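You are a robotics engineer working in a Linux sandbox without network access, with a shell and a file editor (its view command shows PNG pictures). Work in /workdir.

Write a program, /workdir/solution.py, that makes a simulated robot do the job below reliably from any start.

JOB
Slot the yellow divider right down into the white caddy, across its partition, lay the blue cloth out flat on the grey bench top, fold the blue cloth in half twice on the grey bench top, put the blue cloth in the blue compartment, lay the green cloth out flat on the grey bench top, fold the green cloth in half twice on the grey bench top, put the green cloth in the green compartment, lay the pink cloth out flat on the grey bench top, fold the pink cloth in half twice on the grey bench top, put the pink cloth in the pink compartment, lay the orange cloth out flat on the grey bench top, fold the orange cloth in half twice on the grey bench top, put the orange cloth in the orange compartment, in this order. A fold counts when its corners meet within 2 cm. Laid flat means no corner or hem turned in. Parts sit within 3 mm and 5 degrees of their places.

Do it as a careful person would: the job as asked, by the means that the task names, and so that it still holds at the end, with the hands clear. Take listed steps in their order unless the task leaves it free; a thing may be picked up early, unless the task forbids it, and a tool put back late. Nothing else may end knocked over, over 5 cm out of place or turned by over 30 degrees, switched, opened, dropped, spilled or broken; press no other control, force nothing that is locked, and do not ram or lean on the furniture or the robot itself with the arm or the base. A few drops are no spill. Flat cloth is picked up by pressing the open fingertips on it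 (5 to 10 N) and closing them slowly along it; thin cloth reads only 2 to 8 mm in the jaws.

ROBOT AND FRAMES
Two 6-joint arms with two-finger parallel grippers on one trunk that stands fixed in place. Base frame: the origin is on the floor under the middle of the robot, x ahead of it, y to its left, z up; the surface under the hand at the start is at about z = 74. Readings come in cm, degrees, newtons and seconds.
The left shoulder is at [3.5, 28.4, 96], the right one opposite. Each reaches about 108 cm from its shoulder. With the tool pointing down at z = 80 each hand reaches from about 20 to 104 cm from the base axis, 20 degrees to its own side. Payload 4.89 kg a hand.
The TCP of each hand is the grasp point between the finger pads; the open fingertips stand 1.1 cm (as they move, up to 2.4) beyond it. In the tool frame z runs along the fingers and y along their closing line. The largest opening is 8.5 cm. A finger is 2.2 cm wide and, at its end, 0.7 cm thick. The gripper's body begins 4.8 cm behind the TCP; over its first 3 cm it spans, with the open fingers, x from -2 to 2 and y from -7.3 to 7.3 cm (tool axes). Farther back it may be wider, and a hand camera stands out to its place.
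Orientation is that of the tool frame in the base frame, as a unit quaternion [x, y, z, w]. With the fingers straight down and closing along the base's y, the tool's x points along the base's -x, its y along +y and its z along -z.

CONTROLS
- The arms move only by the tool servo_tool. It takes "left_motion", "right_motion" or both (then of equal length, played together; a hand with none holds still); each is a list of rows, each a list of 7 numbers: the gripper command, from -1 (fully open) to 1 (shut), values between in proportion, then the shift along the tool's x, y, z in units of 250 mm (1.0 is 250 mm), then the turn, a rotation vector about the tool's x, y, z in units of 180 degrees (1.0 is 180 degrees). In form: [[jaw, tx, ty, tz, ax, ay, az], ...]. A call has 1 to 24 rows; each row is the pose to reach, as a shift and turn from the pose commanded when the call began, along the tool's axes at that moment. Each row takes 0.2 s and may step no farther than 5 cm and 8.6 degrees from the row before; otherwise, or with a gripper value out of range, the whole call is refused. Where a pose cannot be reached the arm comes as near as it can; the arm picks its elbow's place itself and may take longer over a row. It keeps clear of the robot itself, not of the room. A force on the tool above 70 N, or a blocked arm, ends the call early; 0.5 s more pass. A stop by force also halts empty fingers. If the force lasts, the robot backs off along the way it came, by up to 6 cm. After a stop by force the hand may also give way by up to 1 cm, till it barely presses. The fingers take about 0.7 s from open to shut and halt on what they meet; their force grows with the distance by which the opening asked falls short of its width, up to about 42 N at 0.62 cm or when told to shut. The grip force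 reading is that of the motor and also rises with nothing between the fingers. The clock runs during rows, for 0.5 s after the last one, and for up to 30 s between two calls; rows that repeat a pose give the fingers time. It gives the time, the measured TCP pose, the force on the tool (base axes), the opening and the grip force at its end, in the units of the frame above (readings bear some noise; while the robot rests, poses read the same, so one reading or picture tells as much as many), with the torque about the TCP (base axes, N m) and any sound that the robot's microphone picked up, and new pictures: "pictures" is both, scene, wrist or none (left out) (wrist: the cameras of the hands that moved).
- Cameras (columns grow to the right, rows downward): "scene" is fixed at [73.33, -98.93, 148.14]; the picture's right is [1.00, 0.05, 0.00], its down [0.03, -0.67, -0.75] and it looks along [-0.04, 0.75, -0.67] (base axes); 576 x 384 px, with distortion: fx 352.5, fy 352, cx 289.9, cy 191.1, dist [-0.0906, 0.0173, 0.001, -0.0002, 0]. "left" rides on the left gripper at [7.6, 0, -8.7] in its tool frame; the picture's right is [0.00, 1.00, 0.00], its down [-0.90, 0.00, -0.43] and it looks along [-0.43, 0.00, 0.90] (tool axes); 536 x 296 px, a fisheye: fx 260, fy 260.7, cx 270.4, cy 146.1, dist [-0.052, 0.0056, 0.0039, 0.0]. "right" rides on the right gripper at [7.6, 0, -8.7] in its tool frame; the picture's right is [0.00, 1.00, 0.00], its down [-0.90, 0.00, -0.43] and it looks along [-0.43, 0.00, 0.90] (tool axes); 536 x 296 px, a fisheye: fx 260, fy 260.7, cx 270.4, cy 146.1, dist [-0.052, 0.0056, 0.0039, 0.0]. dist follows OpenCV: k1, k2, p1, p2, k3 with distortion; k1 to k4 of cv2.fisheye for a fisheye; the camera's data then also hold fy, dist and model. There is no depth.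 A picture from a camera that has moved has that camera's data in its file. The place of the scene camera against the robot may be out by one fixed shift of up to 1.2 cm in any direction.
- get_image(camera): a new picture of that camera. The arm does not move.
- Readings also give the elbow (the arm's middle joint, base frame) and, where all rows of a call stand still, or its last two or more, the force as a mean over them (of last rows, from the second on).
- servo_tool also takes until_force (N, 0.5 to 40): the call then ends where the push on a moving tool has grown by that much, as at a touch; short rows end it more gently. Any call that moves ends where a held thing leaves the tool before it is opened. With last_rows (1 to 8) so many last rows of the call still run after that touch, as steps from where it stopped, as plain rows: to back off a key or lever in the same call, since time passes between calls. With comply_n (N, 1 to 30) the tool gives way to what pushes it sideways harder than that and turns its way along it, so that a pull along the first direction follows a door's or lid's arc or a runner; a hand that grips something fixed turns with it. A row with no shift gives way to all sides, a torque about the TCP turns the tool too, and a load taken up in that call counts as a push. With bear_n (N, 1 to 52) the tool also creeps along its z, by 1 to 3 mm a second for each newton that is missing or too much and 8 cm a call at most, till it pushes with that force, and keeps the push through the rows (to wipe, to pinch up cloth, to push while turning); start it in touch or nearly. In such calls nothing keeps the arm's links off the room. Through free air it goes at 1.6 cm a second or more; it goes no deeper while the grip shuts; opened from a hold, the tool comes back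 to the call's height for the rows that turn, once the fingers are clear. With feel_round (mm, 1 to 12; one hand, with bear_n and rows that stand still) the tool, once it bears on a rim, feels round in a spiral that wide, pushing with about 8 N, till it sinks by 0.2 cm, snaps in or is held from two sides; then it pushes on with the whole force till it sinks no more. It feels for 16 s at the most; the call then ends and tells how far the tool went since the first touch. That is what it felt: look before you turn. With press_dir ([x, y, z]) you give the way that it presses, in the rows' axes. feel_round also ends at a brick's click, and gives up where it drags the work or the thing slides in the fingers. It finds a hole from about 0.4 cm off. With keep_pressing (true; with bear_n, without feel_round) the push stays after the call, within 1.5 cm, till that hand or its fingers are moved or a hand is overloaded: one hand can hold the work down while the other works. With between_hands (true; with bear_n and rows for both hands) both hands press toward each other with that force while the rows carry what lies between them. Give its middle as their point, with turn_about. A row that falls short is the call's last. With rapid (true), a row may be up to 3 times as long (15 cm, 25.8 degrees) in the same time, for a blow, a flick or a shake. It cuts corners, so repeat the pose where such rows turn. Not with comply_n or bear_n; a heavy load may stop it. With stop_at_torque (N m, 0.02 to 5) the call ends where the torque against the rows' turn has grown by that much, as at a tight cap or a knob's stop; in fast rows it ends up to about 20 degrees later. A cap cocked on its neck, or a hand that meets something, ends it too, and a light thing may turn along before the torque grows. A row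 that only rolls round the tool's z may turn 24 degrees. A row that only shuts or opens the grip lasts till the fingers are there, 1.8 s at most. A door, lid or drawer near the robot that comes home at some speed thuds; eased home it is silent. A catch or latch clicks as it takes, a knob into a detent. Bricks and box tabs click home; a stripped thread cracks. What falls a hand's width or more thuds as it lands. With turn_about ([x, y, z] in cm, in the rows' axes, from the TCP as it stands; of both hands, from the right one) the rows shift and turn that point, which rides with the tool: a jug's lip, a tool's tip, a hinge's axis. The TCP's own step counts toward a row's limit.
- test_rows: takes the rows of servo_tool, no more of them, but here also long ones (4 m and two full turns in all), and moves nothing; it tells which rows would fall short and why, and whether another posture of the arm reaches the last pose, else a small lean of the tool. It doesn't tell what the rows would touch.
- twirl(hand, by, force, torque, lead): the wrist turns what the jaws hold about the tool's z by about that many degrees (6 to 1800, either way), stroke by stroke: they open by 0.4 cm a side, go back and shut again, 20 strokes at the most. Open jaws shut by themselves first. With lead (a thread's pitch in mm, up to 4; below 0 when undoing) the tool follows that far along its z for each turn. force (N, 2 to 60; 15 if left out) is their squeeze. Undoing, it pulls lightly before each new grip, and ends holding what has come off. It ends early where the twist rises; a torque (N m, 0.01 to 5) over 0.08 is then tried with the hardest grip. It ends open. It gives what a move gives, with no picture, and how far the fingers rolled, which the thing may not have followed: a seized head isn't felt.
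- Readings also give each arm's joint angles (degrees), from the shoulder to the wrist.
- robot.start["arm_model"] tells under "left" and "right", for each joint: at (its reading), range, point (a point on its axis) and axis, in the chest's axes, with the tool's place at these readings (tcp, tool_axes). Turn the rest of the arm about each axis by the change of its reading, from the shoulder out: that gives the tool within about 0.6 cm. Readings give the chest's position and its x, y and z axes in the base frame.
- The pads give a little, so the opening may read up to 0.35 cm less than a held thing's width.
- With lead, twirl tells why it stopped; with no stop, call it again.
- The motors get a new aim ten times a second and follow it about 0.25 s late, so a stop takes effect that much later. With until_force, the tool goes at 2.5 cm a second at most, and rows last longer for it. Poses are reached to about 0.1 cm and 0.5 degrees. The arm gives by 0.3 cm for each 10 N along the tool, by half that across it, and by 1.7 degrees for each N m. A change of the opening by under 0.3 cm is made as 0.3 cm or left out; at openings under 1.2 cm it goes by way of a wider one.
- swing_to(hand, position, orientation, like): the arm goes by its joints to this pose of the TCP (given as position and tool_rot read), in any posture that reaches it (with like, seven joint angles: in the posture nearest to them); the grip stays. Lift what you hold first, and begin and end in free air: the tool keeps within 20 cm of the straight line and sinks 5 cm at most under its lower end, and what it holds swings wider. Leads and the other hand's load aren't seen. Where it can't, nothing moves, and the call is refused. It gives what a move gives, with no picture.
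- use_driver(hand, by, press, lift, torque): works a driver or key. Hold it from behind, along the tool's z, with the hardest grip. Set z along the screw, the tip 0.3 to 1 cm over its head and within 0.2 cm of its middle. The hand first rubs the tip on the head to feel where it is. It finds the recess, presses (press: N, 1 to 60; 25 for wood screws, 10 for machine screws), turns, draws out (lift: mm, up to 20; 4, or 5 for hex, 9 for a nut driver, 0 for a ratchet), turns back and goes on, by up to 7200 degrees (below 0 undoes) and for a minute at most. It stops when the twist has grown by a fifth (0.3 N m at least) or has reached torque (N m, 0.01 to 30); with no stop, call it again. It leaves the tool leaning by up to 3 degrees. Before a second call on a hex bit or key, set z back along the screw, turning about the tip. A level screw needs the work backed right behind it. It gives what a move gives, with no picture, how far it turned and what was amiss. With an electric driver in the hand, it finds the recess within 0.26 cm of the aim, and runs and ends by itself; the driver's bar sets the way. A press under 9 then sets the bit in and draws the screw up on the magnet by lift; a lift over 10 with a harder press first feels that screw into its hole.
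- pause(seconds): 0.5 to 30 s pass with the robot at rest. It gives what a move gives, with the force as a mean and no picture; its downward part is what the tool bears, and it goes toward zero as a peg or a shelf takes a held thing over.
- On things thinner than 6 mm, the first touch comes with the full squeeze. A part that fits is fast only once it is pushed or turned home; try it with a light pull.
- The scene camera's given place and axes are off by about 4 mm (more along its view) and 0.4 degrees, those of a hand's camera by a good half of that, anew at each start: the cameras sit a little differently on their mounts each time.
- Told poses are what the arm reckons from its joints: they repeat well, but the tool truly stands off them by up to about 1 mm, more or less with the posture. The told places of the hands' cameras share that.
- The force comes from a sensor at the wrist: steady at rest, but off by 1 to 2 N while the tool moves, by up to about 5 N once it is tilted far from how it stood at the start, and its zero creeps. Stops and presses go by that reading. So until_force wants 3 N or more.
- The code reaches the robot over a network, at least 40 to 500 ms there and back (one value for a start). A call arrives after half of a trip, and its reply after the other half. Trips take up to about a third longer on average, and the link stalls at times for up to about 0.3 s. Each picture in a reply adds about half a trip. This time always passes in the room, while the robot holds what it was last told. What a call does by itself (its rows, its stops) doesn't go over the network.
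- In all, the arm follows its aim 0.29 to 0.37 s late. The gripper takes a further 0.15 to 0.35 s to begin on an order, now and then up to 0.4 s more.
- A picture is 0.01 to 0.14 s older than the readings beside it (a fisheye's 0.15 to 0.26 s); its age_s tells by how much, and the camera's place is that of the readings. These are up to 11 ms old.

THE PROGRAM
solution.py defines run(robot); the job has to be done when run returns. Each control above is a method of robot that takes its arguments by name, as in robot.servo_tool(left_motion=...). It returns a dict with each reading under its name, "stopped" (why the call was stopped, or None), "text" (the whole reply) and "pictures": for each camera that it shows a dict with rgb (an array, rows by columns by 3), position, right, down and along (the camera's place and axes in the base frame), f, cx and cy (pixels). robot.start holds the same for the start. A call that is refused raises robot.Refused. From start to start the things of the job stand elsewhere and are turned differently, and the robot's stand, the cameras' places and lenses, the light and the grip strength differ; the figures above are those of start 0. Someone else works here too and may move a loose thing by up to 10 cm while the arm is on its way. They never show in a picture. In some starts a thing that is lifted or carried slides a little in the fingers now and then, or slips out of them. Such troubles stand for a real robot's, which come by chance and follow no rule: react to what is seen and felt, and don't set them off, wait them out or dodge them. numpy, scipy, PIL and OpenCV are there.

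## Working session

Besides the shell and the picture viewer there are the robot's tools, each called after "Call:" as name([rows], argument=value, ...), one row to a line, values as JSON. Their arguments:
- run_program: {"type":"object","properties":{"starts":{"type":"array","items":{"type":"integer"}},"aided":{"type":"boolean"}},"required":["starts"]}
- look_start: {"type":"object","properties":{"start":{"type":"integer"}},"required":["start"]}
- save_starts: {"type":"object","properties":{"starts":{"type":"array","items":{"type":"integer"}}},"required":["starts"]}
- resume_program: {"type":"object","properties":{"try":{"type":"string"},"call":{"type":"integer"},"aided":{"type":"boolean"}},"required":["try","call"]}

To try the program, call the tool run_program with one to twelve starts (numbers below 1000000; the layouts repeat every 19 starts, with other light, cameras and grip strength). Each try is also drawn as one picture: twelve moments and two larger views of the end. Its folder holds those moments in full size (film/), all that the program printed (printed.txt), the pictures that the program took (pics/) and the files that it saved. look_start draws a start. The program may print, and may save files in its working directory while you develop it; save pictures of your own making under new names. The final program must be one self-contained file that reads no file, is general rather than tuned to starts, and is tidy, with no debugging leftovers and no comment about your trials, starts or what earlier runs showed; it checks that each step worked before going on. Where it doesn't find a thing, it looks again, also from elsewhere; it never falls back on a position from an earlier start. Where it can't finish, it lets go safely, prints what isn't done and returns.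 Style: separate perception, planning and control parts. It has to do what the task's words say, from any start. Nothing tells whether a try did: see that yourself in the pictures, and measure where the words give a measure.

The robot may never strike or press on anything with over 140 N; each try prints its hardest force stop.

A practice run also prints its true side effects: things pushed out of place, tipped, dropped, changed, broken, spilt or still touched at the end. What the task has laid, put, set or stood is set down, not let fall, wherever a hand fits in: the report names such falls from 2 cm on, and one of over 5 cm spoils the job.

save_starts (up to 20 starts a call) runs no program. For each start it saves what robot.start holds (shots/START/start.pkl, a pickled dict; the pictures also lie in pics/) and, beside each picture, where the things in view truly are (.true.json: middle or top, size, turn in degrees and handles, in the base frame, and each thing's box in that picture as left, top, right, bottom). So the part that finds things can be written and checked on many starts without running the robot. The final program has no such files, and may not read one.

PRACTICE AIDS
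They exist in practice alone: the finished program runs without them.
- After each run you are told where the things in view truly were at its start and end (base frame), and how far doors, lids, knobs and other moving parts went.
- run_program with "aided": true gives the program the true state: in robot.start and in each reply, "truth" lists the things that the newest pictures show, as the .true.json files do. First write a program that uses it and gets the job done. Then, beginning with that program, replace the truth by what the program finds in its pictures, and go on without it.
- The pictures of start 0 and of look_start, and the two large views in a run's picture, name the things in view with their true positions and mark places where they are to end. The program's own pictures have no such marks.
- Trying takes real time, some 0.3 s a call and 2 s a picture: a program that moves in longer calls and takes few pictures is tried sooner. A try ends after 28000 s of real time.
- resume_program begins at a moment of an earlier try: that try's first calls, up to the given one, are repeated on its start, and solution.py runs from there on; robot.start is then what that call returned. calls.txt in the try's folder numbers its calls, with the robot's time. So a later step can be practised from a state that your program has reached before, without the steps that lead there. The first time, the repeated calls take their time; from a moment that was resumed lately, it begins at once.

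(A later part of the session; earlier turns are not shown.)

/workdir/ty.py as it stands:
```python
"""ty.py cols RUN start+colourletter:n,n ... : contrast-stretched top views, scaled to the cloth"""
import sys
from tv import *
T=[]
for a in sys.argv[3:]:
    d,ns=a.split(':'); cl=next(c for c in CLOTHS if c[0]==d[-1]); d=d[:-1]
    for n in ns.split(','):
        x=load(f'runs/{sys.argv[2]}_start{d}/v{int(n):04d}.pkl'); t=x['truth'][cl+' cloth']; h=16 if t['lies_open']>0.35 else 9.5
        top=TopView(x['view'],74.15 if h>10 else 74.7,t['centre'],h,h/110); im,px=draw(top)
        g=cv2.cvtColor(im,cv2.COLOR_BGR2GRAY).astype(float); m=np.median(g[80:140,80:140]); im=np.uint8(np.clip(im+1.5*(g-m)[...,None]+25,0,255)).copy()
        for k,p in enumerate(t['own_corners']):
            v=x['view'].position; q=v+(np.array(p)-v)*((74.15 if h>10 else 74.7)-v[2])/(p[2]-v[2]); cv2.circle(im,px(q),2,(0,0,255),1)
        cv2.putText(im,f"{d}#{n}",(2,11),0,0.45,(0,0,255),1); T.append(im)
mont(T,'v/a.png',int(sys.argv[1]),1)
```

```bash
cd /workdir && cat src/p2_cloth.py && cat src/p5_control.py
```

```text
# ---- the cloths and the room on the bench ----------------------------------------------

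@dataclass
class Corner:
    """A corner of a cloth's outline."""
    tip: np.ndarray
    ahead: np.ndarray  # the way its side runs, anticlockwise round the cloth
    behind: np.ndarray  # the way its other side runs
    straight: tuple  # how far each of these two sides runs straight
    place: float  # how far along the outline it lies
    promise: float  # how much it looks like one of the cloth's own four corners, lying flat
    pointed: float  # 1 for a right or sharp angle, less for a blunt one


class Cloth:
    """A cloth's outline as seen from above."""

    STEP = 0.2

    def __init__(self, outline, top):
        self.top = top
        outline = ndimage.gaussian_filter1d(outline, 1.5, axis=0, mode="wrap")
        run = np.r_[0, np.cumsum(norm(np.roll(outline, -1, 0) - outline))]
        self.perimeter = run[-1]
        places = np.arange(0, self.perimeter, self.STEP)
        self.outline = np.stack([np.interp(places, run[:-1], c, period=self.perimeter) for c in outline.T], -1)
        self.area = area(self.outline)
        self.opened = self.area / CLOTH_SIDE ** 2
        self.middle = centroid(self.outline)
        outward = -leftward(unit(np.roll(self.outline, -2, 0) - np.roll(self.outline, 2, 0)))
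        self.whole = bool(top.read(top.seen, self.outline + 0.5 * outward).min() > 0.5)
        beside, beyond = (top.read(top.hsv[..., 2], self.outline + gap * outward) for gap in (0.7, 2.0))
        self.shadow = np.clip(1 - beside / (beyond + 1e-6), 0, 0.3)

    def stretch_of(self, index, start, end):
        """The indices of the outline between two distances from one of its points."""
        return (index + np.round(np.linspace(start, end, int(abs(end - start) / self.STEP) + 1) / self.STEP)
                ).astype(int) % len(self.outline)

    def corners(self):
        reach = int(1.6 / self.STEP)
        ahead = np.roll(self.outline, -reach, 0) - self.outline
        before = self.outline - np.roll(self.outline, reach, 0)
        bend = np.degrees(np.arctan2(cross(before, ahead), (before * ahead).sum(1)))
        peaks = (bend > 30) & (bend == ndimage.maximum_filter1d(bend, 2 * reach + 1, mode="wrap"))
        return [self.corner_at(index) for index in np.flatnonzero(peaks)]

    def corner_at(self, index):
        lines, straight, roughness = [], [], 0.0
        for sense in (1, -1):
            near = self.outline[self.stretch_of(index, 0.8 * sense, 3.8 * sense)]
            point, way = fit_line(near)
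            lines.append((point, way))
            roughness = max(roughness, cross(way, near - point).std())
            far = self.outline[self.stretch_of(index, 0.8 * sense, CLOTH_SIDE * sense)] - point
            astray = abs(cross(way, far)) > 0.25 + 0.08 * (far @ way)
            straight.append(0.8 + self.STEP * np.argmax(np.r_[astray, True]))
        (_, ahead), (_, behind) = lines
        angle = np.degrees(np.arctan2(cross(ahead, behind), ahead @ behind)) % 360
        tip = crossing(*lines) if 60 < angle < 135 else self.outline[index]
        blunt = norm(tip - self.outline[index])
        shadow = self.shadow[self.stretch_of(index, -4, 4)].mean()
        doubt = (((angle - 90) / 14) ** 2 + (roughness / 0.11) ** 2 + (max(blunt - 0.4, 0) / 0.7) ** 2
                 + (max(shadow - 0.01, 0) / 0.04) ** 2 + (3 / min(straight)) ** 2)
        return Corner(tip if blunt < 1.2 else self.outline[index], ahead, behind, tuple(straight),
                      index * self.STEP, float(1 / (1 + doubt / 3) ** 2), float(np.clip((145 - angle) / 45, 0, 1)))

    @cached_property
    def frame(self):
        """The corners of the four straight sides that fit the outline best, anticlockwise from the robot's side on."""
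        box = rectangle(*bounding_box(self.outline))
        sides = []
        for a, b in zip(box, np.roll(box, -1, 0)):
            point, way = a, unit(b - a)
            share = (self.outline - a) @ way / norm(b - a)
            for tolerance in (1.2, 0.5, 0.3):
                near = (abs(cross(way, self.outline - point)) < tolerance) & (abs(share - 0.5) < 0.4)
                if near.sum() * self.STEP > 0.3 * norm(b - a):
                    point, way = fit_line(self.outline[near][np.argsort(share[near])])
            sides.append((point, way))
        corners = np.array([crossing(sides[k - 1], sides[k]) for k in range(4)])
        return np.roll(corners, -np.argmin([way[1] for _, way in sides]), 0)

    @property
    def sides(self):
        return norm(np.roll(self.frame, -1, 0) - self.frame)

    def dent(self):
        """How far the outline strays from its frame."""
        return max(abs(depth_inside(self.outline, point)) for point in along_sides(self.frame, 12))

    def bluntness(self):
        """How wide the outline's tip is at each corner of the frame. From about 2 on, that corner is turned in."""
        widths = []
        for outward in unit(self.frame - np.roll(self.frame, 2, 0)):
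            depth = self.outline @ outward
            widths.append(np.ptp(self.outline[depth > depth.max() - 0.5] @ leftward(outward)))
        return np.array(widths)

    def corner_faults(self):
        """By how much each corner falls short of lying flat; zero or less if it isn't turned in."""
        gaps = np.array([-depth_inside(self.outline, corner) for corner in self.frame])
        return np.maximum(gaps - 1.0, (self.bluntness() - 2.05) / 2)

    def unevenness(self):
        """The same for the whole outline."""
        return max(3 * (CLOTH_SIDE - 1.0 - self.sides.min()), self.dent() - 1.0, *self.corner_faults())

    def is_nearly_flat(self):
        return self.opened > 0.76 or self.opened > 0.66 and self.dent() < 3

    def near_hem_is_open(self):
        return self.sides[0] > CLOTH_SIDE - 1.5 and self.bluntness()[:2].max() < 2.8

    def stagger(self, toward):
        """How far apart the layers of a folded cloth end at the corner that lies toward a direction."""
        before, corner, after = np.roll(self.frame, 1 - np.argmax(self.frame @ toward), 0)[:3]
        near = self.outline[norm(self.outline - corner) < 9]
        ways = unit(corner - before), unit(corner - after)
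        tips = [near[np.argmax(near @ (outward + 0.25 * along))] for outward, along in (ways, ways[::-1])]
        return float(norm(tips[0] - tips[1]))

    def first_fold_error(self, crease):
        """By how much the outline falls short of that of a well doubled cloth; zero or less if the corners meet."""
        stagger = max(self.stagger(sense * leftward(crease) - crease) for sense in (1, -1))
        widths, lengths = np.sort(self.sides).reshape(2, 2)
        return max(lengths[1] - CLOTH_SIDE - 0.65, CLOTH_SIDE - 1.5 - lengths[0], widths[1] - CLOTH_SIDE / 2 - 0.75,
                   widths[1] - widths[0] - 0.9, stagger - 1.4, self.dent() - 1.3)

    def rumple(self):
        """How sharply the shade changes well inside the outline, as it does round a flap that lies on top."""
        slope = ndimage.gaussian_gradient_magnitude(np.log(self.top.rgb.sum(-1) + 1e-3), 1.5) / self.top.cell
        inner = ndimage.binary_erosion(self.top.filled(self.outline), iterations=round(3.1 / self.top.cell))
        return float(np.percentile(slope[inner], 97)) if inner.any() else np.inf

    def second_fold_error(self, open_corner):
        """The same for a cloth that is folded twice."""
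        return max(abs(self.sides - CLOTH_SIDE / 2).max() - 1.05, self.stagger(open_corner) - 1.6, self.dent() - 1.45,
                   10 * (self.rumple() - 0.15))


def fit_line(points):
    """A point on the line through the points, and the way that they run along it."""
    middle = points.mean(0)
    way = np.linalg.svd(points - middle, full_matrices=False)[2][0]
    return middle, way if way @ (points[-1] - points[0]) >= 0 else -way


def crossing(first, second):
    (p, u), (q, v) = first, second
    return p + u * cross(q - p, v) / cross(u, v)


def find_cloth(view, colour, z, near, ignore=None):
    """The cloth of a colour near a place, or None. What lies in the polygon 'ignore' is left out."""
    top = TopView(view, z, near, 30, 0.12)
    wanted = ~top.filled(ignore) if ignore is not None else True
    core = top.mask(colour) & wanted
    rough = top.outlines(core, 45)
    if not rough:
        return None
    patch = top.filled(rough[0])
    hue, saturation = COLOURS[colour][0], np.median(top.hsv[..., 1][patch & core])
    mask = (abs(wrap(top.hsv[..., 0] - hue)) < COLOURS[colour][1] + 4) & (top.hsv[..., 1] > 0.5 * saturation)
    mask &= ndimage.binary_dilation(patch, iterations=12) & wanted
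    return Cloth(top.outlines(ndimage.binary_closing(mask | patch & ndimage.binary_erosion(patch, iterations=4),
                                                     iterations=2), 0)[0], top)


def stowing_error(view, caddy, colour):
    """By how much a cloth falls short of lying folded within its compartment. Its outline takes in its label."""
    middle = caddy.to_base([*LABELS[colour], 0.3])
    cloth = find_cloth(view, colour, middle[2], middle)
    if cloth is None or not label_covered(view, caddy, colour):
        return np.inf
    farthest = abs(caddy.to_own(at_height(cloth.outline, middle[2]))[:, :2] - LABELS[colour]).max()
    return max(farthest - 9.5, cloth.sides.max() - 15.6, 10 * (cloth.rumple() - 0.15))


def places_in_caddy(view, caddy, colour):
    """The places, clear of the caddy's walls, that show a cloth's colour; those off its own label first."""
    places = [place for label in sorted(LABELS, key=lambda label: label == colour) for place in on_label(label, 5)]
    return [caddy.to_base(place) for place in places
            if view.share_of(colour, caddy.to_base(at_height(along_sides(rectangle(place, 0, 3, 3), 3), 0.5))) > 0.8]


def measure_edge(view, rough_x, z):
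    """The bench's edge, from the steepest fall in brightness about a rough guess, or None. Its x axis points inward."""
    if rough_x <= 0:
        return None
    rough = Placed(np.array([rough_x, 0.0, z]), 0.0)
    grid = np.stack(np.meshgrid(np.arange(-4, 4.01, 0.1), np.arange(-25, 25.01, 0.5), indexing="ij"), -1)
    points = rough.to_base(at_height(grid, 0))
    pixels = view.project(points)
    hsv = cv2.cvtColor(view.sample(pixels), cv2.COLOR_RGB2HSV)
    rise = ndimage.gaussian_filter(hsv[..., 2] * (1 - hsv[..., 1]), (1.5, 1), order=(1, 0))
    bare = (view.sees(pixels) & ~view.behind_fingers(pixels)).all(0) & (hsv[-25:, :, 1].mean(0) < 0.12)
    found = points[rise.argmax(0), np.arange(len(bare)), :2][bare]
    point, way = np.median(found, 0) if len(found) else 0, direction(rough.yaw + 90)
    for tolerance in (1.0, 0.4, 0.2):
        near = abs(cross(way, found - point)) < tolerance
        if near.sum() < 25:
            return None
        point, way = fit_line(found[near])
    return Placed(at_height(crossing((point, way), (np.zeros(2), direction(0))), rough.position[2]), heading(way) - 90)


class BenchMap:
    """What covers the bench, kept up to date from the pictures."""

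    CENTRE, HALF, CELL = (65.0, 0.0), 70, 0.5

    def __init__(self):
        steps = np.arange(int(2 * self.HALF / self.CELL) + 1) * self.CELL - self.HALF
        self.xy = self.CENTRE + np.stack(np.meshgrid(steps, steps, indexing="ij"), -1)
        self.known, self.blocked = np.zeros((2, len(steps), len(steps)), bool)
        self.cloths = {colour: self.known.copy() for colour in CLOTHS}
        self.solids = {}  # the outlines of the caddy and of the divider's stand

    def cells(self, polygon):
        points = np.round((polygon - self.xy[0, 0]) / self.CELL).astype(np.int32)[:, ::-1]
        return cv2.fillPoly(np.zeros(self.known.shape, np.uint8), [points.copy()], 1) > 0

    def update(self, view, bench_z):
        top = TopView(view, bench_z, self.CENTRE, self.HALF, self.CELL)
        seen = top.seen & (norm(self.xy - view.position[:2]) < view.position[2] - bench_z)
        self.known |= seen
        bare, outside = seen.copy(), ~self.cells(self.solids["caddy"])
        for colour, layer in self.cloths.items():
            cloth = ndimage.binary_opening(top.mask(colour) & outside, iterations=2)
            layer[seen] = ndimage.binary_fill_holes(ndimage.binary_dilation(cloth, iterations=2))[seen]
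            bare &= ~layer
        self.blocked[bare] = ((top.hsv[..., 1] > 0.14) | (top.hsv[..., 2] < 0.64))[bare]

    def near_edge(self):
        """Where, seen from the caddy toward the robot, the bench ends."""
        x, y = np.moveaxis(self.xy, -1, 0)
        counted = self.known & (abs(y) < 25) & (x < self.solids["caddy"][:, 0].min() + 3)
        mostly_floor = (self.blocked & counted).sum(1) > np.maximum(0.7 * counted.sum(1), 20 / self.CELL)
        return x[mostly_floor].max(initial=0)

    def place_of(self, colour):
        patches, count = ndimage.label(self.cloths[colour])
        sizes = np.bincount(patches.ravel())[1:] * self.CELL ** 2
        return self.xy[patches == 1 + np.argmax(sizes)].mean(0) if count and sizes.max() > 60 else None

    def forget(self, colour):
        self.cloths[colour][:] = False

    def cloths_in(self, polygon):
        inside = self.cells(polygon)
        return [colour for colour, layer in self.cloths.items() if layer[inside].sum() * self.CELL ** 2 > 25]


class Room:
    """What is in one cloth's way on the bench: other cloths less so than hard things and the bench's end."""

    def __init__(self, bench, colour):
        self.bench = bench
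        hard = [ndimage.binary_opening(bench.blocked | ~bench.known, iterations=2), bench.xy[..., 0] <= bench.near_edge(),
                *map(bench.cells, bench.solids.values())]
        soft = [layer for other, layer in bench.cloths.items() if other != colour]
        self.hindrance = np.float32(np.any(soft, 0) + 2.0 * np.any(hard, 0))

    def crowding(self, polygon):
        return self.hindrance[self.bench.cells(polygon)].sum() * self.bench.CELL ** 2

    def fingers_fit(self, place):
        return (self.crowding(rectangle(place, 0, 8, 8)) < 110 and place[0] > self.bench.near_edge() + 3
                and all(depth_inside(outline, place) < -3.2 for outline in self.bench.solids.values()))


# ======================================================================================
# Control
# ======================================================================================

class Arms:
    """Moves the hands through poses of the base frame, and takes pictures."""

    MOST_ROWS = 24

    def __init__(self, robot):
        self.robot = robot
        self.reply = robot.start
        self.opening = {hand: self.width(hand) if self.width(hand) > 1.0 else 0.0 for hand in HANDS}
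        self.tint = {}
        self.mount_error = {}

    def width(self, hand):
        return min(self.reply[f"{hand}_gripper_width"], FULL_OPENING)

    def pose(self, hand):
        axes = Rotation.from_quat(self.reply[f"{hand}_tool_rot"]).as_matrix()
        joints = self.reply[f"{hand}_joint angles"]
        return Pose.of(self.reply[f"{hand}_position"], axes, SIDE[hand] * (joints[-1] - joints[0]), self.opening[hand])

    def poses(self, hands=HANDS):
        return {hand: self.pose(hand) for hand in hands}

    def view_of(self, camera, picture):
        if camera not in self.tint:
            self.tint[camera] = View.tint_of(picture)
        return View(picture, self.tint[camera], self.mount_error.get(camera))

    def look(self, camera):
        return self.view_of(camera, self.robot.get_image(camera=camera)["pictures"][camera])

    def jaw_command(self, opening):
        return 1 - 2 * np.clip(opening, LEAST_OPENING, FULL_OPENING) / FULL_OPENING if opening > 0.01 else 1.0

    def rows(self, paths):
        """The controls' arguments for equally long lists of poses, one row for each."""
        motions = {}
        for hand, now in self.poses(paths).items():
            rows, turned = motions.setdefault(f"{hand}_motion", []), np.zeros(3)
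            for pose in paths[hand]:
                short = Rotation.from_matrix(now.axes.T @ pose.axes).as_rotvec() / np.pi
                long = short - 2 * unit(short)
                turned = short if norm(short - turned) <= norm(long - turned) else long
                shift = now.axes.T @ (pose.position - now.position) / 25.0
                rows.append(np.r_[self.jaw_command(pose.opening), shift, turned].tolist())
        return motions

    def paths(self, stages, step, step_turn=8.0):
        """Divides the straight ways between stages into rows. Each stage gives poses for the same hands."""
        paths = {hand: [pose] for hand, pose in self.poses(stages[0]).items()}
        for stage in stages:
            legs = {hand: (paths[hand][-1], stage[hand]) for hand in paths}
            count = int(np.ceil(max(max(norm(b.position - a.position) / step, 1,
                                        np.hypot(abs(b.yaw - a.yaw) + abs(b.roll - a.roll), b.lean - a.lean) / step_turn)
                                    for a, b in legs.values())))
            for hand, (a, b) in legs.items():
                paths[hand] += [a.toward(b, (row + 1) / count) for row in range(count)]
        return {hand: path[1:] for hand, path in paths.items()}

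    def can_follow(self, stages):
        """Asks the robot whether the arms would get through the stages."""
        paths = {hand: path[:self.MOST_ROWS] for hand, path in self.paths(stages, 100, 120).items()}
        try:
            reply = self.robot.test_rows(**self.rows(paths))
        except self.robot.Refused:
            return True
        return not any(f"{hand} hand would fall short" in reply for hand in HANDS)

    def play(self, paths, **options):
        """Plays equally long lists of poses. Gives why it stopped, or None."""
        try:
            self.reply = self.robot.servo_tool(**self.rows(paths), **options)
        except self.robot.Refused as refusal:
            raise Trouble(f"a move was refused ({refusal})") from refusal
        for hand, path in paths.items():
            self.opening[hand] = path[-1].opening
        return self.reply["stopped"]

    def move(self, stages, step=4.5, **options):
        """Moves hands together along straight lines through stages. Gives why it stopped, or None."""
        paths = self.paths(stages, step)
        while any(paths.values()):
            part = {hand: path[:self.MOST_ROWS] for hand, path in paths.items()}
            stopped, done = self.play(part, **options), self.MOST_ROWS
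            if stopped and "left the tool" in stopped and any(self.opening[hand] > 0 for hand in part):
                done = int(np.argmin(sum(norm([pose.position for pose in path] - self.pose(hand).position)
                                         for hand, path in part.items())))
            elif stopped:
                return stopped
            elif "bear_n" not in options and not self.arrive({hand: path[-1] for hand, path in part.items()}, step):
                return "a hand fell short of its goal"
            paths = {hand: path[done:] for hand, path in paths.items()}
        return None

    def is_at(self, hand, goal):
        now = self.pose(hand)
        return norm(now.position - goal.position) < 1.0 and abs(now.yaw - goal.yaw) + abs(now.lean - goal.lean) < 5

    def arrive(self, goals, step):
        """Whether the hands are at their goals, or get there at a second go."""
        if not all(self.is_at(*item) for item in goals.items()):
            self.play({hand: path[:self.MOST_ROWS] for hand, path in self.paths([goals] * 2, step).items()})
        return all(self.is_at(*item) for item in goals.items())

    def follow(self, stages, **options):
        """A move that has to reach its end."""
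        stopped = self.move(stages, **options)
        if stopped:
            raise Trouble(stopped)

    def shut(self, hands, rows=3, **options):
        """Shuts the fingers in even steps, with the hands at rest."""
        return self.play({hand: [now.but(opening=width) for width in
                                 (*np.linspace(now.opening, LEAST_OPENING, rows), 0.0, 0.0)]
                          for hand, now in self.poses(hands).items()}, **options)

    def open(self, hands, opening):
        self.play({hand: [now.but(opening=opening)] * 2 for hand, now in self.poses(hands).items()})
```

```bash
cd /workdir && cat src/p3_plan.py; cat src/dev.py src/dev2.py src/dev3.py src/cap.py src/e37.py; cat lg.sh
```

```text
# ======================================================================================
# Planning
# ======================================================================================

POINTING_DOWN = np.diag([-1.0, 1.0, -1.0])
CAMERA_IN_TOOL = np.array([7.6, 0.0, -8.7])
FINGERTIP_HALF_SIZE = np.array([1.1, 0.7])
FINGER_RISE = 1.3  # how far the fingertips draw back as they open


@dataclass(frozen=True)
class Pose:
    """A pose of a hand. At yaw 0 and lean 0 the fingers point down and close along the base's y;
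    a positive lean swings them away from the hand's camera."""
    position: np.ndarray
    yaw: float = 0.0
    lean: float = 0.0
    opening: float = FULL_OPENING
    roll: float = 0.0

    @classmethod
    def of(cls, position, axes, rough_yaw, opening):
        yaw, pitch, roll = Rotation.from_matrix(axes @ POINTING_DOWN).as_euler("ZYX", degrees=True)
        return cls(np.array(position, float), wrap(yaw, about=rough_yaw), -pitch, opening, roll)

    @cached_property
    def axes(self):
        return turn("ZYX", [self.yaw, -self.lean, self.roll]) @ POINTING_DOWN

    @property
    def xy(self):
        return self.position[:2]

    @property
    def tips(self):
        return self.position + (FINGERTIP - FINGER_RISE * (self.opening / FULL_OPENING) ** 2) * self.axes[:, 2]

    def but(self, **changes):
        return replace(self, **changes)

    def at(self, xy=None, z=None):
        return self.but(position=at_height(self.xy if xy is None else xy, self.position[2] if z is None else z))

    def raised(self, by):
        return self.at(z=self.position[2] + by)

    def spun(self, by):
        """The pose turned about the hand's own axis."""
        return Pose.of(self.position, self.axes @ turn("z", -by), self.yaw + by, self.opening)

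    def swung(self, by):
        """The pose turned about the line between the fingertips, with the wrist going away from the camera."""
        pose = Pose.of(self.position, self.axes @ turn("y", by), self.yaw, self.opening)
        return pose.but(position=pose.position + self.tips - pose.tips)

    def toward(self, other, share):
        return Pose(*(a + share * (b - a) for a, b in zip(astuple(self), astuple(other))))


def touching(xy, z, yaw, opening=0.0, tilt=(0.0, 0.0)):
    """The pose that has the fingertips over a place and their lowest edge at a height.

    'tilt' points the way that the wrist leans; its length is the angle.
    """
    pose = Pose(at_height(xy, z), yaw, -direction(yaw) @ tilt, opening, -leftward(direction(yaw)) @ tilt)
    edge = abs(pose.axes[2, :2]) @ (FINGERTIP_HALF_SIZE + [0, opening / 2])
    return pose.but(position=2 * pose.position - pose.tips).raised(edge)


def viewpoint(xy, z, yaw=0.0, lean=-14.0):
    """The pose that puts the hand's camera over a place, which then shows clear of the fingers."""
    pose = Pose(at_height(xy, z), yaw, lean)
    return pose.but(position=pose.position - pose.axes @ CAMERA_IN_TOOL)


class Reach:
    """A simple model of the two arms: what they reach and how near they come to each other."""

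    PLATE_EDGE = (10.5, -15.0)  # the upper front edge of the plate that bears the arms: ahead of and above their bases

    def __init__(self, start):
        self.bench_x, self.bench_z = 0.0, NOMINAL_BENCH_Z  # the bench's near edge
        self.base = {}
        for hand in HANDS:
            model = start["arm_model"][hand]
            joints = np.array(model["point"]) + start["chest position"]
            tcp = np.array(model["tcp"]) + start["chest position"]
            sideways = np.array(model["axis"][1])
            in_plane = joints - np.outer(joints @ sideways, sideways)
            self.base[hand] = joints[0]
            self.length = norm(in_plane[3] - in_plane[1]) + norm(in_plane[4] - in_plane[3])
            self.offset = abs((joints[5] - joints[0]) @ sideways)
            self.hand_length = abs((joints[5] - tcp) @ model["axis"][6])
            self.wrist_length = abs((joints[6] - joints[5]) @ model["axis"][5])

    def wrist(self, pose):
        return pose.position - self.hand_length * pose.axes[:, 2]

    def bearing(self, hand, xy):
        """The heading of the arm's plane; the hand can turn nearly half a turn either way from it."""
        ray = np.asarray(xy)[:2] - self.base[hand][:2]
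        return heading(ray) + SIDE[hand] * np.degrees(np.arcsin(min(1.0, self.offset / norm(ray))))

    def wrist_joints(self, hand, pose):
        """The places of the wrist's three joints, from the hand's to the forearm's."""
        wrist = self.wrist(pose)
        left = at_height(direction(self.bearing(hand, wrist) + 90), 0)
        bend = wrist - self.wrist_length * unit(np.cross(pose.axes[:, 2], left))
        return wrist, bend, bend + SIDE[hand] * self.offset * left

    def spare(self, hand, pose):
        """How much of the arm's length is left over in this pose."""
        return self.length - norm(self.wrist_joints(hand, pose)[2] - self.base[hand])

    def reaches(self, hand, pose):
        wrist, bend, forearm = self.wrist_joints(hand, pose)
        base = self.base[hand]
        clears_trunk = norm(np.maximum((bend - base)[::2] - self.PLATE_EDGE, 0)) > 4.8 and forearm[0] > base[0] + 15
        clears_bench = norm(np.maximum([self.bench_x - forearm[0], forearm[2] - self.bench_z], 0)) > 8.3
        twist = wrap(heading((bend - wrist) @ pose.axes), about=pose.yaw - self.bearing(hand, wrist))
        return (clears_trunk and clears_bench and wrist[0] > base[0] + 16.5 and norm(forearm - base) < self.length - 2.5
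                and abs(twist) < 168)

    def allows(self, *stages, gap=1.5):
        return all(all(self.reaches(*item) for item in poses.items()) and self.gap(self.with_rests(poses)) > gap
                   for poses in stages)

    def passes(self, first, last):
        """Whether the arms keep clear of each other on the straight way between two pairs of poses."""
        least = min(3.3, self.gap(first), max(self.gap(last), 1.5)) - 0.3
        return all(self.gap({hand: first[hand].toward(last[hand], share) for hand in HANDS}) > least
                   for share in np.linspace(0.1, 1, 10))

    def drawn_in(self, hand, pose):
        """The pose, moved toward the arm's base as far as it takes to reach it with ease."""
        for _ in range(60):
            if self.spare(hand, pose) > 4:
                break
            pose = pose.at(pose.xy + unit(self.base[hand][:2] - pose.xy))
        return pose

    def balls(self, hand, pose):
        """Middles and radii of balls that cover the hand, its camera, the wrist and the forearm."""
        wrist, bend, forearm = self.wrist_joints(hand, pose)
        forward = at_height(direction(self.bearing(hand, wrist)), 0)
        spread = 2.0 + pose.opening / 3
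        in_tool = [(0, pose.opening / 2, 0), (0, -pose.opening / 2, 0), (0, spread, -6), (0, -spread, -6),
                   CAMERA_IN_TOOL, (0, 0, -12), (0, 0, -18)]
        on_arm = [wrist, (wrist + bend) / 2, bend, (bend + forearm) / 2, *(forearm - back * forward for back in (0, 8, 16))]
        middles = np.vstack([pose.position + np.array(in_tool) @ pose.axes.T, on_arm])
        return middles, np.array([2.0, 2.0, 2.8, 2.8, 3.2, 4.8, 4.8] + [5.0] * len(on_arm))

    def gap(self, poses):
        """The least distance between the two arms."""
        (a, radii_a), (b, radii_b) = (self.balls(hand, poses[hand]) for hand in HANDS)
        return float((norm(a[:, None] - b) - radii_a[:, None] - radii_b).min())

    def rest(self, hand, yaw=0.0):
        """A pose out of the way of the other hand and of its camera."""
        return Pose(at_height(self.base[hand][:2] + [40.0, SIDE[hand] * 8.0], self.bench_z + 30),
                    float(np.clip(yaw, -120, 120)))

    def with_rests(self, poses, now=None):
        return {hand: poses.get(hand) or self.rest(hand, now[hand].yaw if now else 0.0) for hand in HANDS}

    def midway(self, hand, first, last):
        """The pose to pass between two others. It is within easy reach, and a hand doesn't turn while it lies on its side."""
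        pose, flatter = first.toward(last, 0.5), max(first, last, key=lambda end: abs(end.roll))
        return self.drawn_in(hand, pose.but(yaw=flatter.yaw) if abs(flatter.roll) > 40 else pose)

    def route(self, now, goals):
        """The stages that take the hands to goals, over the things on the bench and round each other."""
        goals = self.with_rests(goals, now)
        clear = self.bench_z + FINGERTIP + 7
        first, last = ({hand: pose.at(z=max(pose.position[2], clear)) for hand, pose in poses.items()}
                       for poses in (now, goals))
        ways = [[]] + [[{**first, hand: last[hand]}] for hand in HANDS]
        for hand in HANDS:
            aside = self.rest(hand, first[hand].yaw)
            ways.append([{**first, hand: aside}, {**last, hand: aside}])
        apart = [self.with_rests({}, poses) for poses in (first, last)]
        via = next((via for via in ways if all(map(self.passes, [first] + via, via + [last]))), apart)
        stages = [first]
        for stage in (*via, last):
            stages += [{hand: self.midway(hand, stages[-1][hand], stage[hand]) for hand in HANDS}, stage]
        return stages + [goals]

    def lookout(self, hand, xy, z, yaw):
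        """The pose, turned as little as may be from a yaw, from which a hand looks down on a place."""
        wished = [viewpoint(xy, z, angle) for angle in range(-120, 121, 30)]
        options = [(self.drawn_in(hand, pose), pose) for pose in wished]
        return min(((norm(pose.xy - wish.xy) + abs(pose.yaw - yaw) / 30, pose) for pose, wish in options
                    if self.allows({hand: pose})), key=lambda option: option[0], default=(np.inf, None))



# ---- dev only
import time as _time, pickle as _pickle, traceback as _tb
_LOG = open("log.txt", "w"); _T0 = _time.time(); TRUTH = {}; _N = [0]
def print(*x):
    _LOG.write(" ".join(map(str, x)) + "\n"); _LOG.flush()
np.set_printoptions(precision=2, suppress=True, linewidth=200)
def which(robot):
    t = robot.start["truth"]; t = t.get("things") if isinstance(t, dict) else t
    x, y, _ = next(q for q in t if q["name"] == "white cloth caddy")["centre"]; return round(x - 64), round(y + 42)
def _note(r):
    t = r.get("truth")
    if t:
        for x in (t.get("things") if isinstance(t, dict) else t): TRUTH[x["name"]] = x
class Stop(BaseException): pass
CAP = [1800]
class Spy:
    def __init__(s, robot):
        s._r = robot; s.start = robot.start; s.Refused = robot.Refused; _note(robot.start); s.last = robot.start
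    def __getattr__(s, name):
        def call(**kw):
            if _time.time() - _T0 > CAP[0] and name == "test_rows": raise Stop
            _N[0] += 1
            r = getattr(s._r, name)(**kw); _note(r)
            who = ">".join(f.name for f in _tb.extract_stack()[-7:-1] if f.name not in ("play", "move", "go", "<module>", "_run_code", "_run_module_as_main", "run", "wrapped"))
            if name == "get_image":
                p = r["pictures"][kw["camera"]]
                _pickle.dump(dict(pic=p, cam=kw["camera"], truth=dict(TRUTH), who=who), open(f"v{_N[0]:04d}.pkl", "wb"))
                print(f"  #{_N[0]} {who} {kw['camera']}")
            elif name == "test_rows": print(f"  #{_N[0]} test", max(map(len, kw.values())), r["text"][:300].replace("\n", " | "))
            elif "clock" in r:
                hs = [h for h in HANDS if h + "_motion" in kw]
                extra = [e for e in r["text"].split("chest axes")[-1].split("\n")[1:] if not e.startswith("truth")]
                print(f"  #{_N[0]} {_time.time()-_T0:.0f}s t={r['clock']} {who}", *[f"| {h[0]} {r[h+'_position']} F{r.get(h+'_mean force', r[h+'_contact_force'])} w{r[h+'_gripper_width']} g{r[h+'_grip_force']}" for h in hs], *([">>", extra] if extra else []))
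            return r
        return call
def show(name):
    t = TRUTH.get(name)
    if t: print("TRUE", name, *([t["own_corners"], t["lies_open"], t["top_z"]] if "own_corners" in t else [t["centre"], t["yaw"], t.get("tilt")]))
def dist(name):
    t = TRUTH.get(name + " cloth")
    if not t or "own_corners" not in t: return "?"
    c = np.array(t["own_corners"]); return f"{[round(float(norm(c[i, :2] - c[j, :2])), 1) for i, j in ((0, 1), (1, 2), (2, 3), (3, 0), (0, 2), (1, 3))]} {(c[:, 2] - 74).round(1)} {t['lies_open']} top{round(t['top_z'] - 74, 1)}".replace(",", "")
def _after(cls, name, f):
    o = getattr(cls, name)
    def wrapped(self, *a, **k):
        r = None
        try: r = o(self, *a, **k); return r
        finally: f(self, r, *a)
    setattr(cls, name, wrapped)
def _seen(self, c, colour, height, thickness, *a):
    head = "SEE", _N[0], colour, thickness, "|", f"t{self.arms.reply['clock']:.0f}"
    if c is None: print("VAR NOCLOTH")
    elif thickness < 0.3 and c.opened < 0.76: print(*head, round(c.opened, 2))
    else: print(*head, f"u{c.unevenness():.2f}" if thickness < 0.3 else f"{c.sides.round(1)} d{c.dent():.1f}", "| T", dist(colour))
_after(Lookout, "see_cloth", _seen)
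_LOOK = [0]
_after(Arms, "look", lambda *a: _LOOK.__setitem__(0, _N[0]))
def _chosen(self, p, *a):
    if p is None: return
    f = lambda g: [(h[0], *[round(float(x), 1) for x in (*q.tips[:2], q.yaw, q.lean)]) for h, q in g.items()]
    if isinstance(p, Sliding): print("PLAN", _LOOK[0], repr(f(p.stops[0])), "|", "stroke" if len(p.stops) == 4 else "dangle" if len(p.stops[0]) == 2 and len(p.stops) == 3 else "slide")
    elif isinstance(p, Clamping): print("PLAN", _LOOK[0], repr(f(p.closing()[-1])), "|", f"clamp{'T' * isinstance(p, Turning)}{p.tilt}/{p.splay} y{p.tracks[-1].origin[1] + 4:.0f}", p.spin if isinstance(p, Flipping) else f"to{heading(p.goal.way):.0f}")
    else: print("PLAN", _LOOK[0], repr(f(p.grips)), "|", len(p.grips), f"way{heading(p.track.way):.0f} ", f"t{p.tilt}" * (p.tilt not in (0, 40)), f"d{p.drag}" * (p.drag == 4))
_after(Hands, "choose", _chosen)
_after(Hands, "pinch", lambda self, r, poses: print("W", [self.arms.width(h) for h in poses]))
_after(Hands, "clamp", lambda self, r, c, *a: print("W", [self.arms.width(h) for h in c.approach()]))
_after(Hands, "stretch", lambda self, r, p: r and print("SPAN", round(r.track.span)))
_after(Hands, "slot", lambda self, r, *a: print("VAR SLOT", r and round(r, 2), self.arms.reply["clock"]))
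_after(DividerStep, "feel_in_slot", lambda self, r: (print("FELT", r and (r.position, round(r.dip, 2))), show("yellow divider")))
_after(Cloth, "first_fold_error", lambda self, r, w: print(f"E{r:.2f}"))
_after(Cloth, "second_fold_error", lambda self, r, w: print(f"E{r:.2f} st{self.stagger(w):.1f} r{self.rumple():.2f}"))
_se = stowing_error
def stowing_error(view, caddy, colour):
    r = _se(view, caddy, colour); print("SEE", _N[0], colour, 1.0, f"| E{r:.2f} | T", dist(colour)); return r
_lp = label_in_place
def label_in_place(view, caddy, colour):
    print(f"  L{view.share_of(colour, caddy.to_base(along_sides(on_label(colour, LABEL_SIDE - 1.6), 10))):.2f}"); return _lp(view, caddy, colour)
_run = run
def run(robot):
    try: _run(Spy(robot))
    except Stop: print("VAR STOP")
    except Exception: print("VAR", _tb.format_exc()[-700:])
LAY = {}
def corners_of(colour): return np.array(TRUTH[colour + " cloth"]["own_corners"])
def note_sides(colour, plan, k):
    if colour + " cloth" not in TRUTH: return
    h, g = next(iter(plan.grips.items())); way = direction(heading(plan.track.way) - plan.track.yaws[h] + g.yaw)
    LAY[k] = (corners_of(colour)[:, :2] - np.mean([p.tips[:2] for p in plan.grips.values()], 0)) @ way
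    LAY["z"] = corners_of(colour)[:, 2] - 74
def order(): return np.argsort([{(0, 0): 0, (1, 0): 1, (1, 1): 2, (0, 1): 3}[int(a > 0), int(b > 0)] for a, b in zip(LAY[1], LAY[2])])
def fmt(v): return "[" + " ".join(f"{x:.1f}" for x in v) + "]"
def layers(colour, way):
    c = corners_of(colour)[order()]; m = np.array(TRUTH[colour + " cloth"]["centre"]); q = c[:, :2] - c[0, :2]
    lat = leftward(way) * np.sign((c[:, :2].mean(0) - m[:2]) @ leftward(way))
    return f"MAX {norm(c[:, None, :2] - c[:, :2]).max():.1f} long{fmt(-q[1:] @ way)} lat{fmt(q[1:] @ lat)} z{fmt(c[:, 2] - 74)}"
_AM = {'left': {'at': [10.23, 14.58, 0.0, 92.03, 106.61, 90.01, 10.23], 'range': [[-170.0, 170.0], [-95.0, 112.0], [0.0, 0.0], [2.0, 164.0], [-66.0, 273.0], [-170.0, 170.0], [-175.0, 175.0]], 'point': [[6.0, 42.0, 0.0], [3.55, 28.42, 0.0], [3.55, 28.42, 0.0], [16.41, 39.41, 41.13], [53.37, 32.74, 29.92], [51.12, 20.24, 29.92], [60.96, 18.47, 19.92]], 'axis': [[0.0, 0.0, -1.0], [0.1776, 0.9841, 0.0], [0.0, 0.0, 0.0], [0.1776, 0.9841, 0.0], [-0.1776, -0.9841, 0.0], [0.9841, -0.1776, -0.0001], [0.0001, -0.0003, 1.0]], 'slides': [False, False, False, False, False, False, False], 'tcp': [60.96, 18.47, 5.72], 'tool_axes': [[-1.0, 0.0, 0.0001], [0.0, 1.0, 0.0003], [-0.0001, 0.0003, -1.0]]}, 'right': {'at': [-4.86, -7.1, 0.0, 104.7, 97.55, 89.95, -4.87], 'range': [[-170.0, 170.0], [-95.0, 112.0], [0.0, 0.0], [2.0, 164.0], [-66.0, 273.0], [-170.0, 170.0], [-175.0, 175.0]], 'point': [[6.0, -42.0, 0.0], [7.17, -28.25, 0.0], [7.17, -28.25, 0.0], [0.83, -40.86, 42.17], [39.54, -44.15, 36.98], [40.62, -31.49, 36.98], [50.57, -32.33, 26.98]], 'axis': [[0.0, 0.0, 1.0], [0.0846, 0.9964, 0.0], [0.0, 0.0, 0.0], [0.0846, 0.9964, 0.0], [-0.0846, -0.9964, 0.0], [-0.9964, 0.0846, 0.0009], [-0.0009, 0.0009, -1.0]], 'slides':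 [False, False, False, False, False, False, False], 'tcp': [50.56, -32.32, 12.77], 'tool_axes': [[-1.0, -0.0003, 0.0009], [-0.0003, 1.0, 0.0009], [-0.0009, 0.0009, -1.0]]}}
def resumed(robot):
    robot = Spy(robot); robot.start = dict(robot.start)
    robot.start.setdefault("arm_model", _AM)
    lo = Lookout(Hands(Arms(robot), Reach(robot.start))); lo.arms.look("scene")
    lo.note_caddy(Placed(at_height(np.array(TRUTH["grey bench top"]["top"]) - [6, 29.3, 0], 74.37), 0.0)); lo.reach.bench_z = 73.92
    lo.bench.solids["stand"] = rectangle(lo.caddy.position + [0, 21, 0], 0, *STAND_SIZE)
    return lo
CAP[0] = 3900
CAP[0] = 950
_f1 = Cloth.first_fold_error
Cloth.first_fold_error = lambda self, w: _f1(self, w) - 1
_f2 = Cloth.second_fold_error
Cloth.second_fold_error = lambda self, w: _f2(self, w) - 1
_se2 = stowing_error
def stowing_error(*a): _se2(*a); raise Stop
_lf = ClothStep.lay_flat
def _alt(self):
    c = _lf(self)
    if not self.turns and not hasattr(self, "forced"):
        self.forced = True; self.turn_over(c); c = _lf(self)
    return c
ClothStep.lay_flat = _alt
#!/bin/bash
awk -v a=$2 -v b=$3 '{n=substr($1,2)+0} /^  #/ && n>=a && n<=b && $2!="test"' runs/$1/log.txt | sed 's/ [0-9]*s t=/ /; s/[a-z_]*>\([a-z_]\)/\1/g; s/ g[0-9.]*//g; s/, / /g' | cut -c1-${4:-170}
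```

```bash
cd /workdir && ./lg.sh 052_start283 200 219 | cut -c1-330; echo; ./lg.sh 052_start283 552 568 | cut -c1-330
```

```text
  #200 lllook right
  #203 533.7 stfollow | r [47.3 -0.26 75.54] F[0.8 -0.6 1.5] w8.01
  #204 537.9 ssfollow | r [42.93 -0.01 75.48] F[2.7 -0.5 4.3] w8.03
  #205 540.7 llook_from | r [42.81 5.2 101.45] F[0.16 -0.51 0.96] w8.32
  #206 lllook right
  #208 547.5 tfollow | l [31.18 8.25 80.28] F[-0.3 0.0 1.8] w6.24 | r [31.16 -8.1 80.07] F[1.5 -1.8 -1.7] w6.08
  #209 548.5 tfollow | l [31.3 8.29 77.04] F[0.2 0.3 1.4] w6.24 | r [31.24 -8.22 77.03] F[2.0 -1.8 -2.2] w6.08
  #210 551.3 fclamp | l [30.85 4.56 74.29] F[0.0 0.2 1.4] w6.24 | r [30.81 -4.45 74.3] F[1.5 -1.9 -1.8] w6.08
  #211 553.9 cfollow | l [31.14 5.92 75.9] F[-0.4 -2.2 1.2] w0.16 | r [31.07 -5.75 75.92] F[1.6 0.9 0.3] w0.16
  #212 559.9 cfollow | l [42.31 5.06 87.33] F[-0.6 -0.9 0.6] w0.16 | r [41.96 -5.17 86.98] F[0.9 -1.0 -2.2] w0.16
  #213 561.1 cfollow | l [42.59 5.05 87.62] F[-0.6 -0.6 0.8] w0.16 | r [42.12 -5.19 87.21] F[1.1 -1.3 -1.9] w0.16
  #214 564.3 fpfollow | l [54.12 5.17 77.3] F[-1.4 -0.9 1.4] w0.16 | r [53.37 -5.55 77.33] F[1.6 -0.2 -2.0] w0.16
  #215 565.9 fpopen | l [54.11 5.17 77.35] F[-1.23 -0.33 2.06] w2.37 | r [53.34 -5.54 77.36] F[1.02 -0.74 -0.97] w2.37
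  #216 567.7 fput_down | l [54.67 9.63 78.51] F[-1.2 0.3 1.2] w2.37 | r [53.83 -10.02 78.46] F[1.2 -1.6 -1.8] w2.37
  #217 572.1 llook_from | l [45.95 49.94 103.86] F[-0.18 0.51 -0.2] w8.53 | r [46.51 -4.6 93.61] F[0.82 -1.02 -0.77] w8.53
  #218 lllook right
  #219 574.6 rlopen | l [45.95 49.94 103.86] F[0.16 -0.09 -0.21] w2.99 | r [46.52 -4.6 93.6] F[0.87 -0.96 -0.89] w2.96

  #552 1461.5 llook_from | l [45.78 50.09 103.98] F[-1.23 0.75 0.65] w8.48 | r [48.24 5.29 111.61] F[0.46 0.09 1.35] w8.53
  #553 lllook right
  #555 1467.0 stfollow | l [55.87 10.23 75.51] F[-1.2 0.7 3.0] w8.01 | r [55.49 -10.22 75.48] F[0.8 -0.2 4.1] w7.96
  #556 1472.6 dsfollow | l [46.6 10.19 75.47] F[-2.8 0.1 5.6] w8.03 | r [46.6 -10.3 75.45] F[-0.3 -0.1 4.9] w7.96
  #557 1474.6 dsfollow | l [53.68 10.17 75.47] F[-2.9 0.7 6.0] w8.03 | r [53.61 -10.37 75.47] F[0.0 -0.2 4.2] w7.96
  #558 1478.7 llook_from | l [45.94 50.03 103.65] F[-1.08 0.75 0.15] w8.53 | r [48.23 5.07 111.58] F[0.45 -0.16 1.19] w8.53
  #559 lllook right
  #562 1485.4 stfollow | l [42.94 8.96 75.5] F[-0.4 1.1 3.3] w7.96 | r [42.96 -10.08 75.53] F[0.7 -0.7 6.0] w7.8
  #563 1487.4 ssfollow | l [39.07 9.43 75.46] F[0.9 0.8 5.5] w7.96 | r [38.97 -9.51 75.49] F[3.0 -0.2 5.9] w7.8
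  #565 1493.3 tfollow | l [31.74 14.64 77.09] F[-1.3 0.3 1.5] w6.19 | r [31.61 -14.55 77.09] F[2.0 -1.5 -1.3] w6.24
  #566 1496.2 tclamp | l [30.99 10.94 74.29] F[-1.0 1.1 1.3] w6.19 | r [30.88 -10.93 74.35] F[2.0 -1.6 -1.3] w6.24
  #567 1498.8 cfollow | l [31.34 12.17 76.0] F[-1.0 0.7 1.4] w0.0 | r [31.25 -12.15 75.98] F[0.9 -0.6 -0.6] w0.16
  #568 1500.6 lrlopen | l [31.34 12.17 76.0] F[-0.89 0.76 1.44] w2.99 | r [31.25 -12.15 75.98] F[1.8 -0.95 -1.22] w2.96
```

```bash
cd /workdir && python3 ty.py 4 052 283g:206,218,456,468 275g:399,411 283g:538,588 269g:347,364 269p:483,502 && ls runs/052_start283 | head -20 && ls runs/052_start283/film
```

```text
calls.txt
film
film.png
log.txt
pics
printed.txt
solution.py
v0001.pkl
v0003.pkl
v0005.pkl
v0007.pkl
v0009.pkl
v0011.pkl
v0016.pkl
v0020.pkl
v0028.pkl
v0036.pkl
v0038.pkl
v0040.pkl
v0053.pkl
00_0s.png
01_51s.png
02_104s.png
03_179s.png
04_287s.png
05_454s.png
06_708s.png
07_874s.png
08_1080s.png
09_1335s.png
10_1644s.png
11_2008s.png
```

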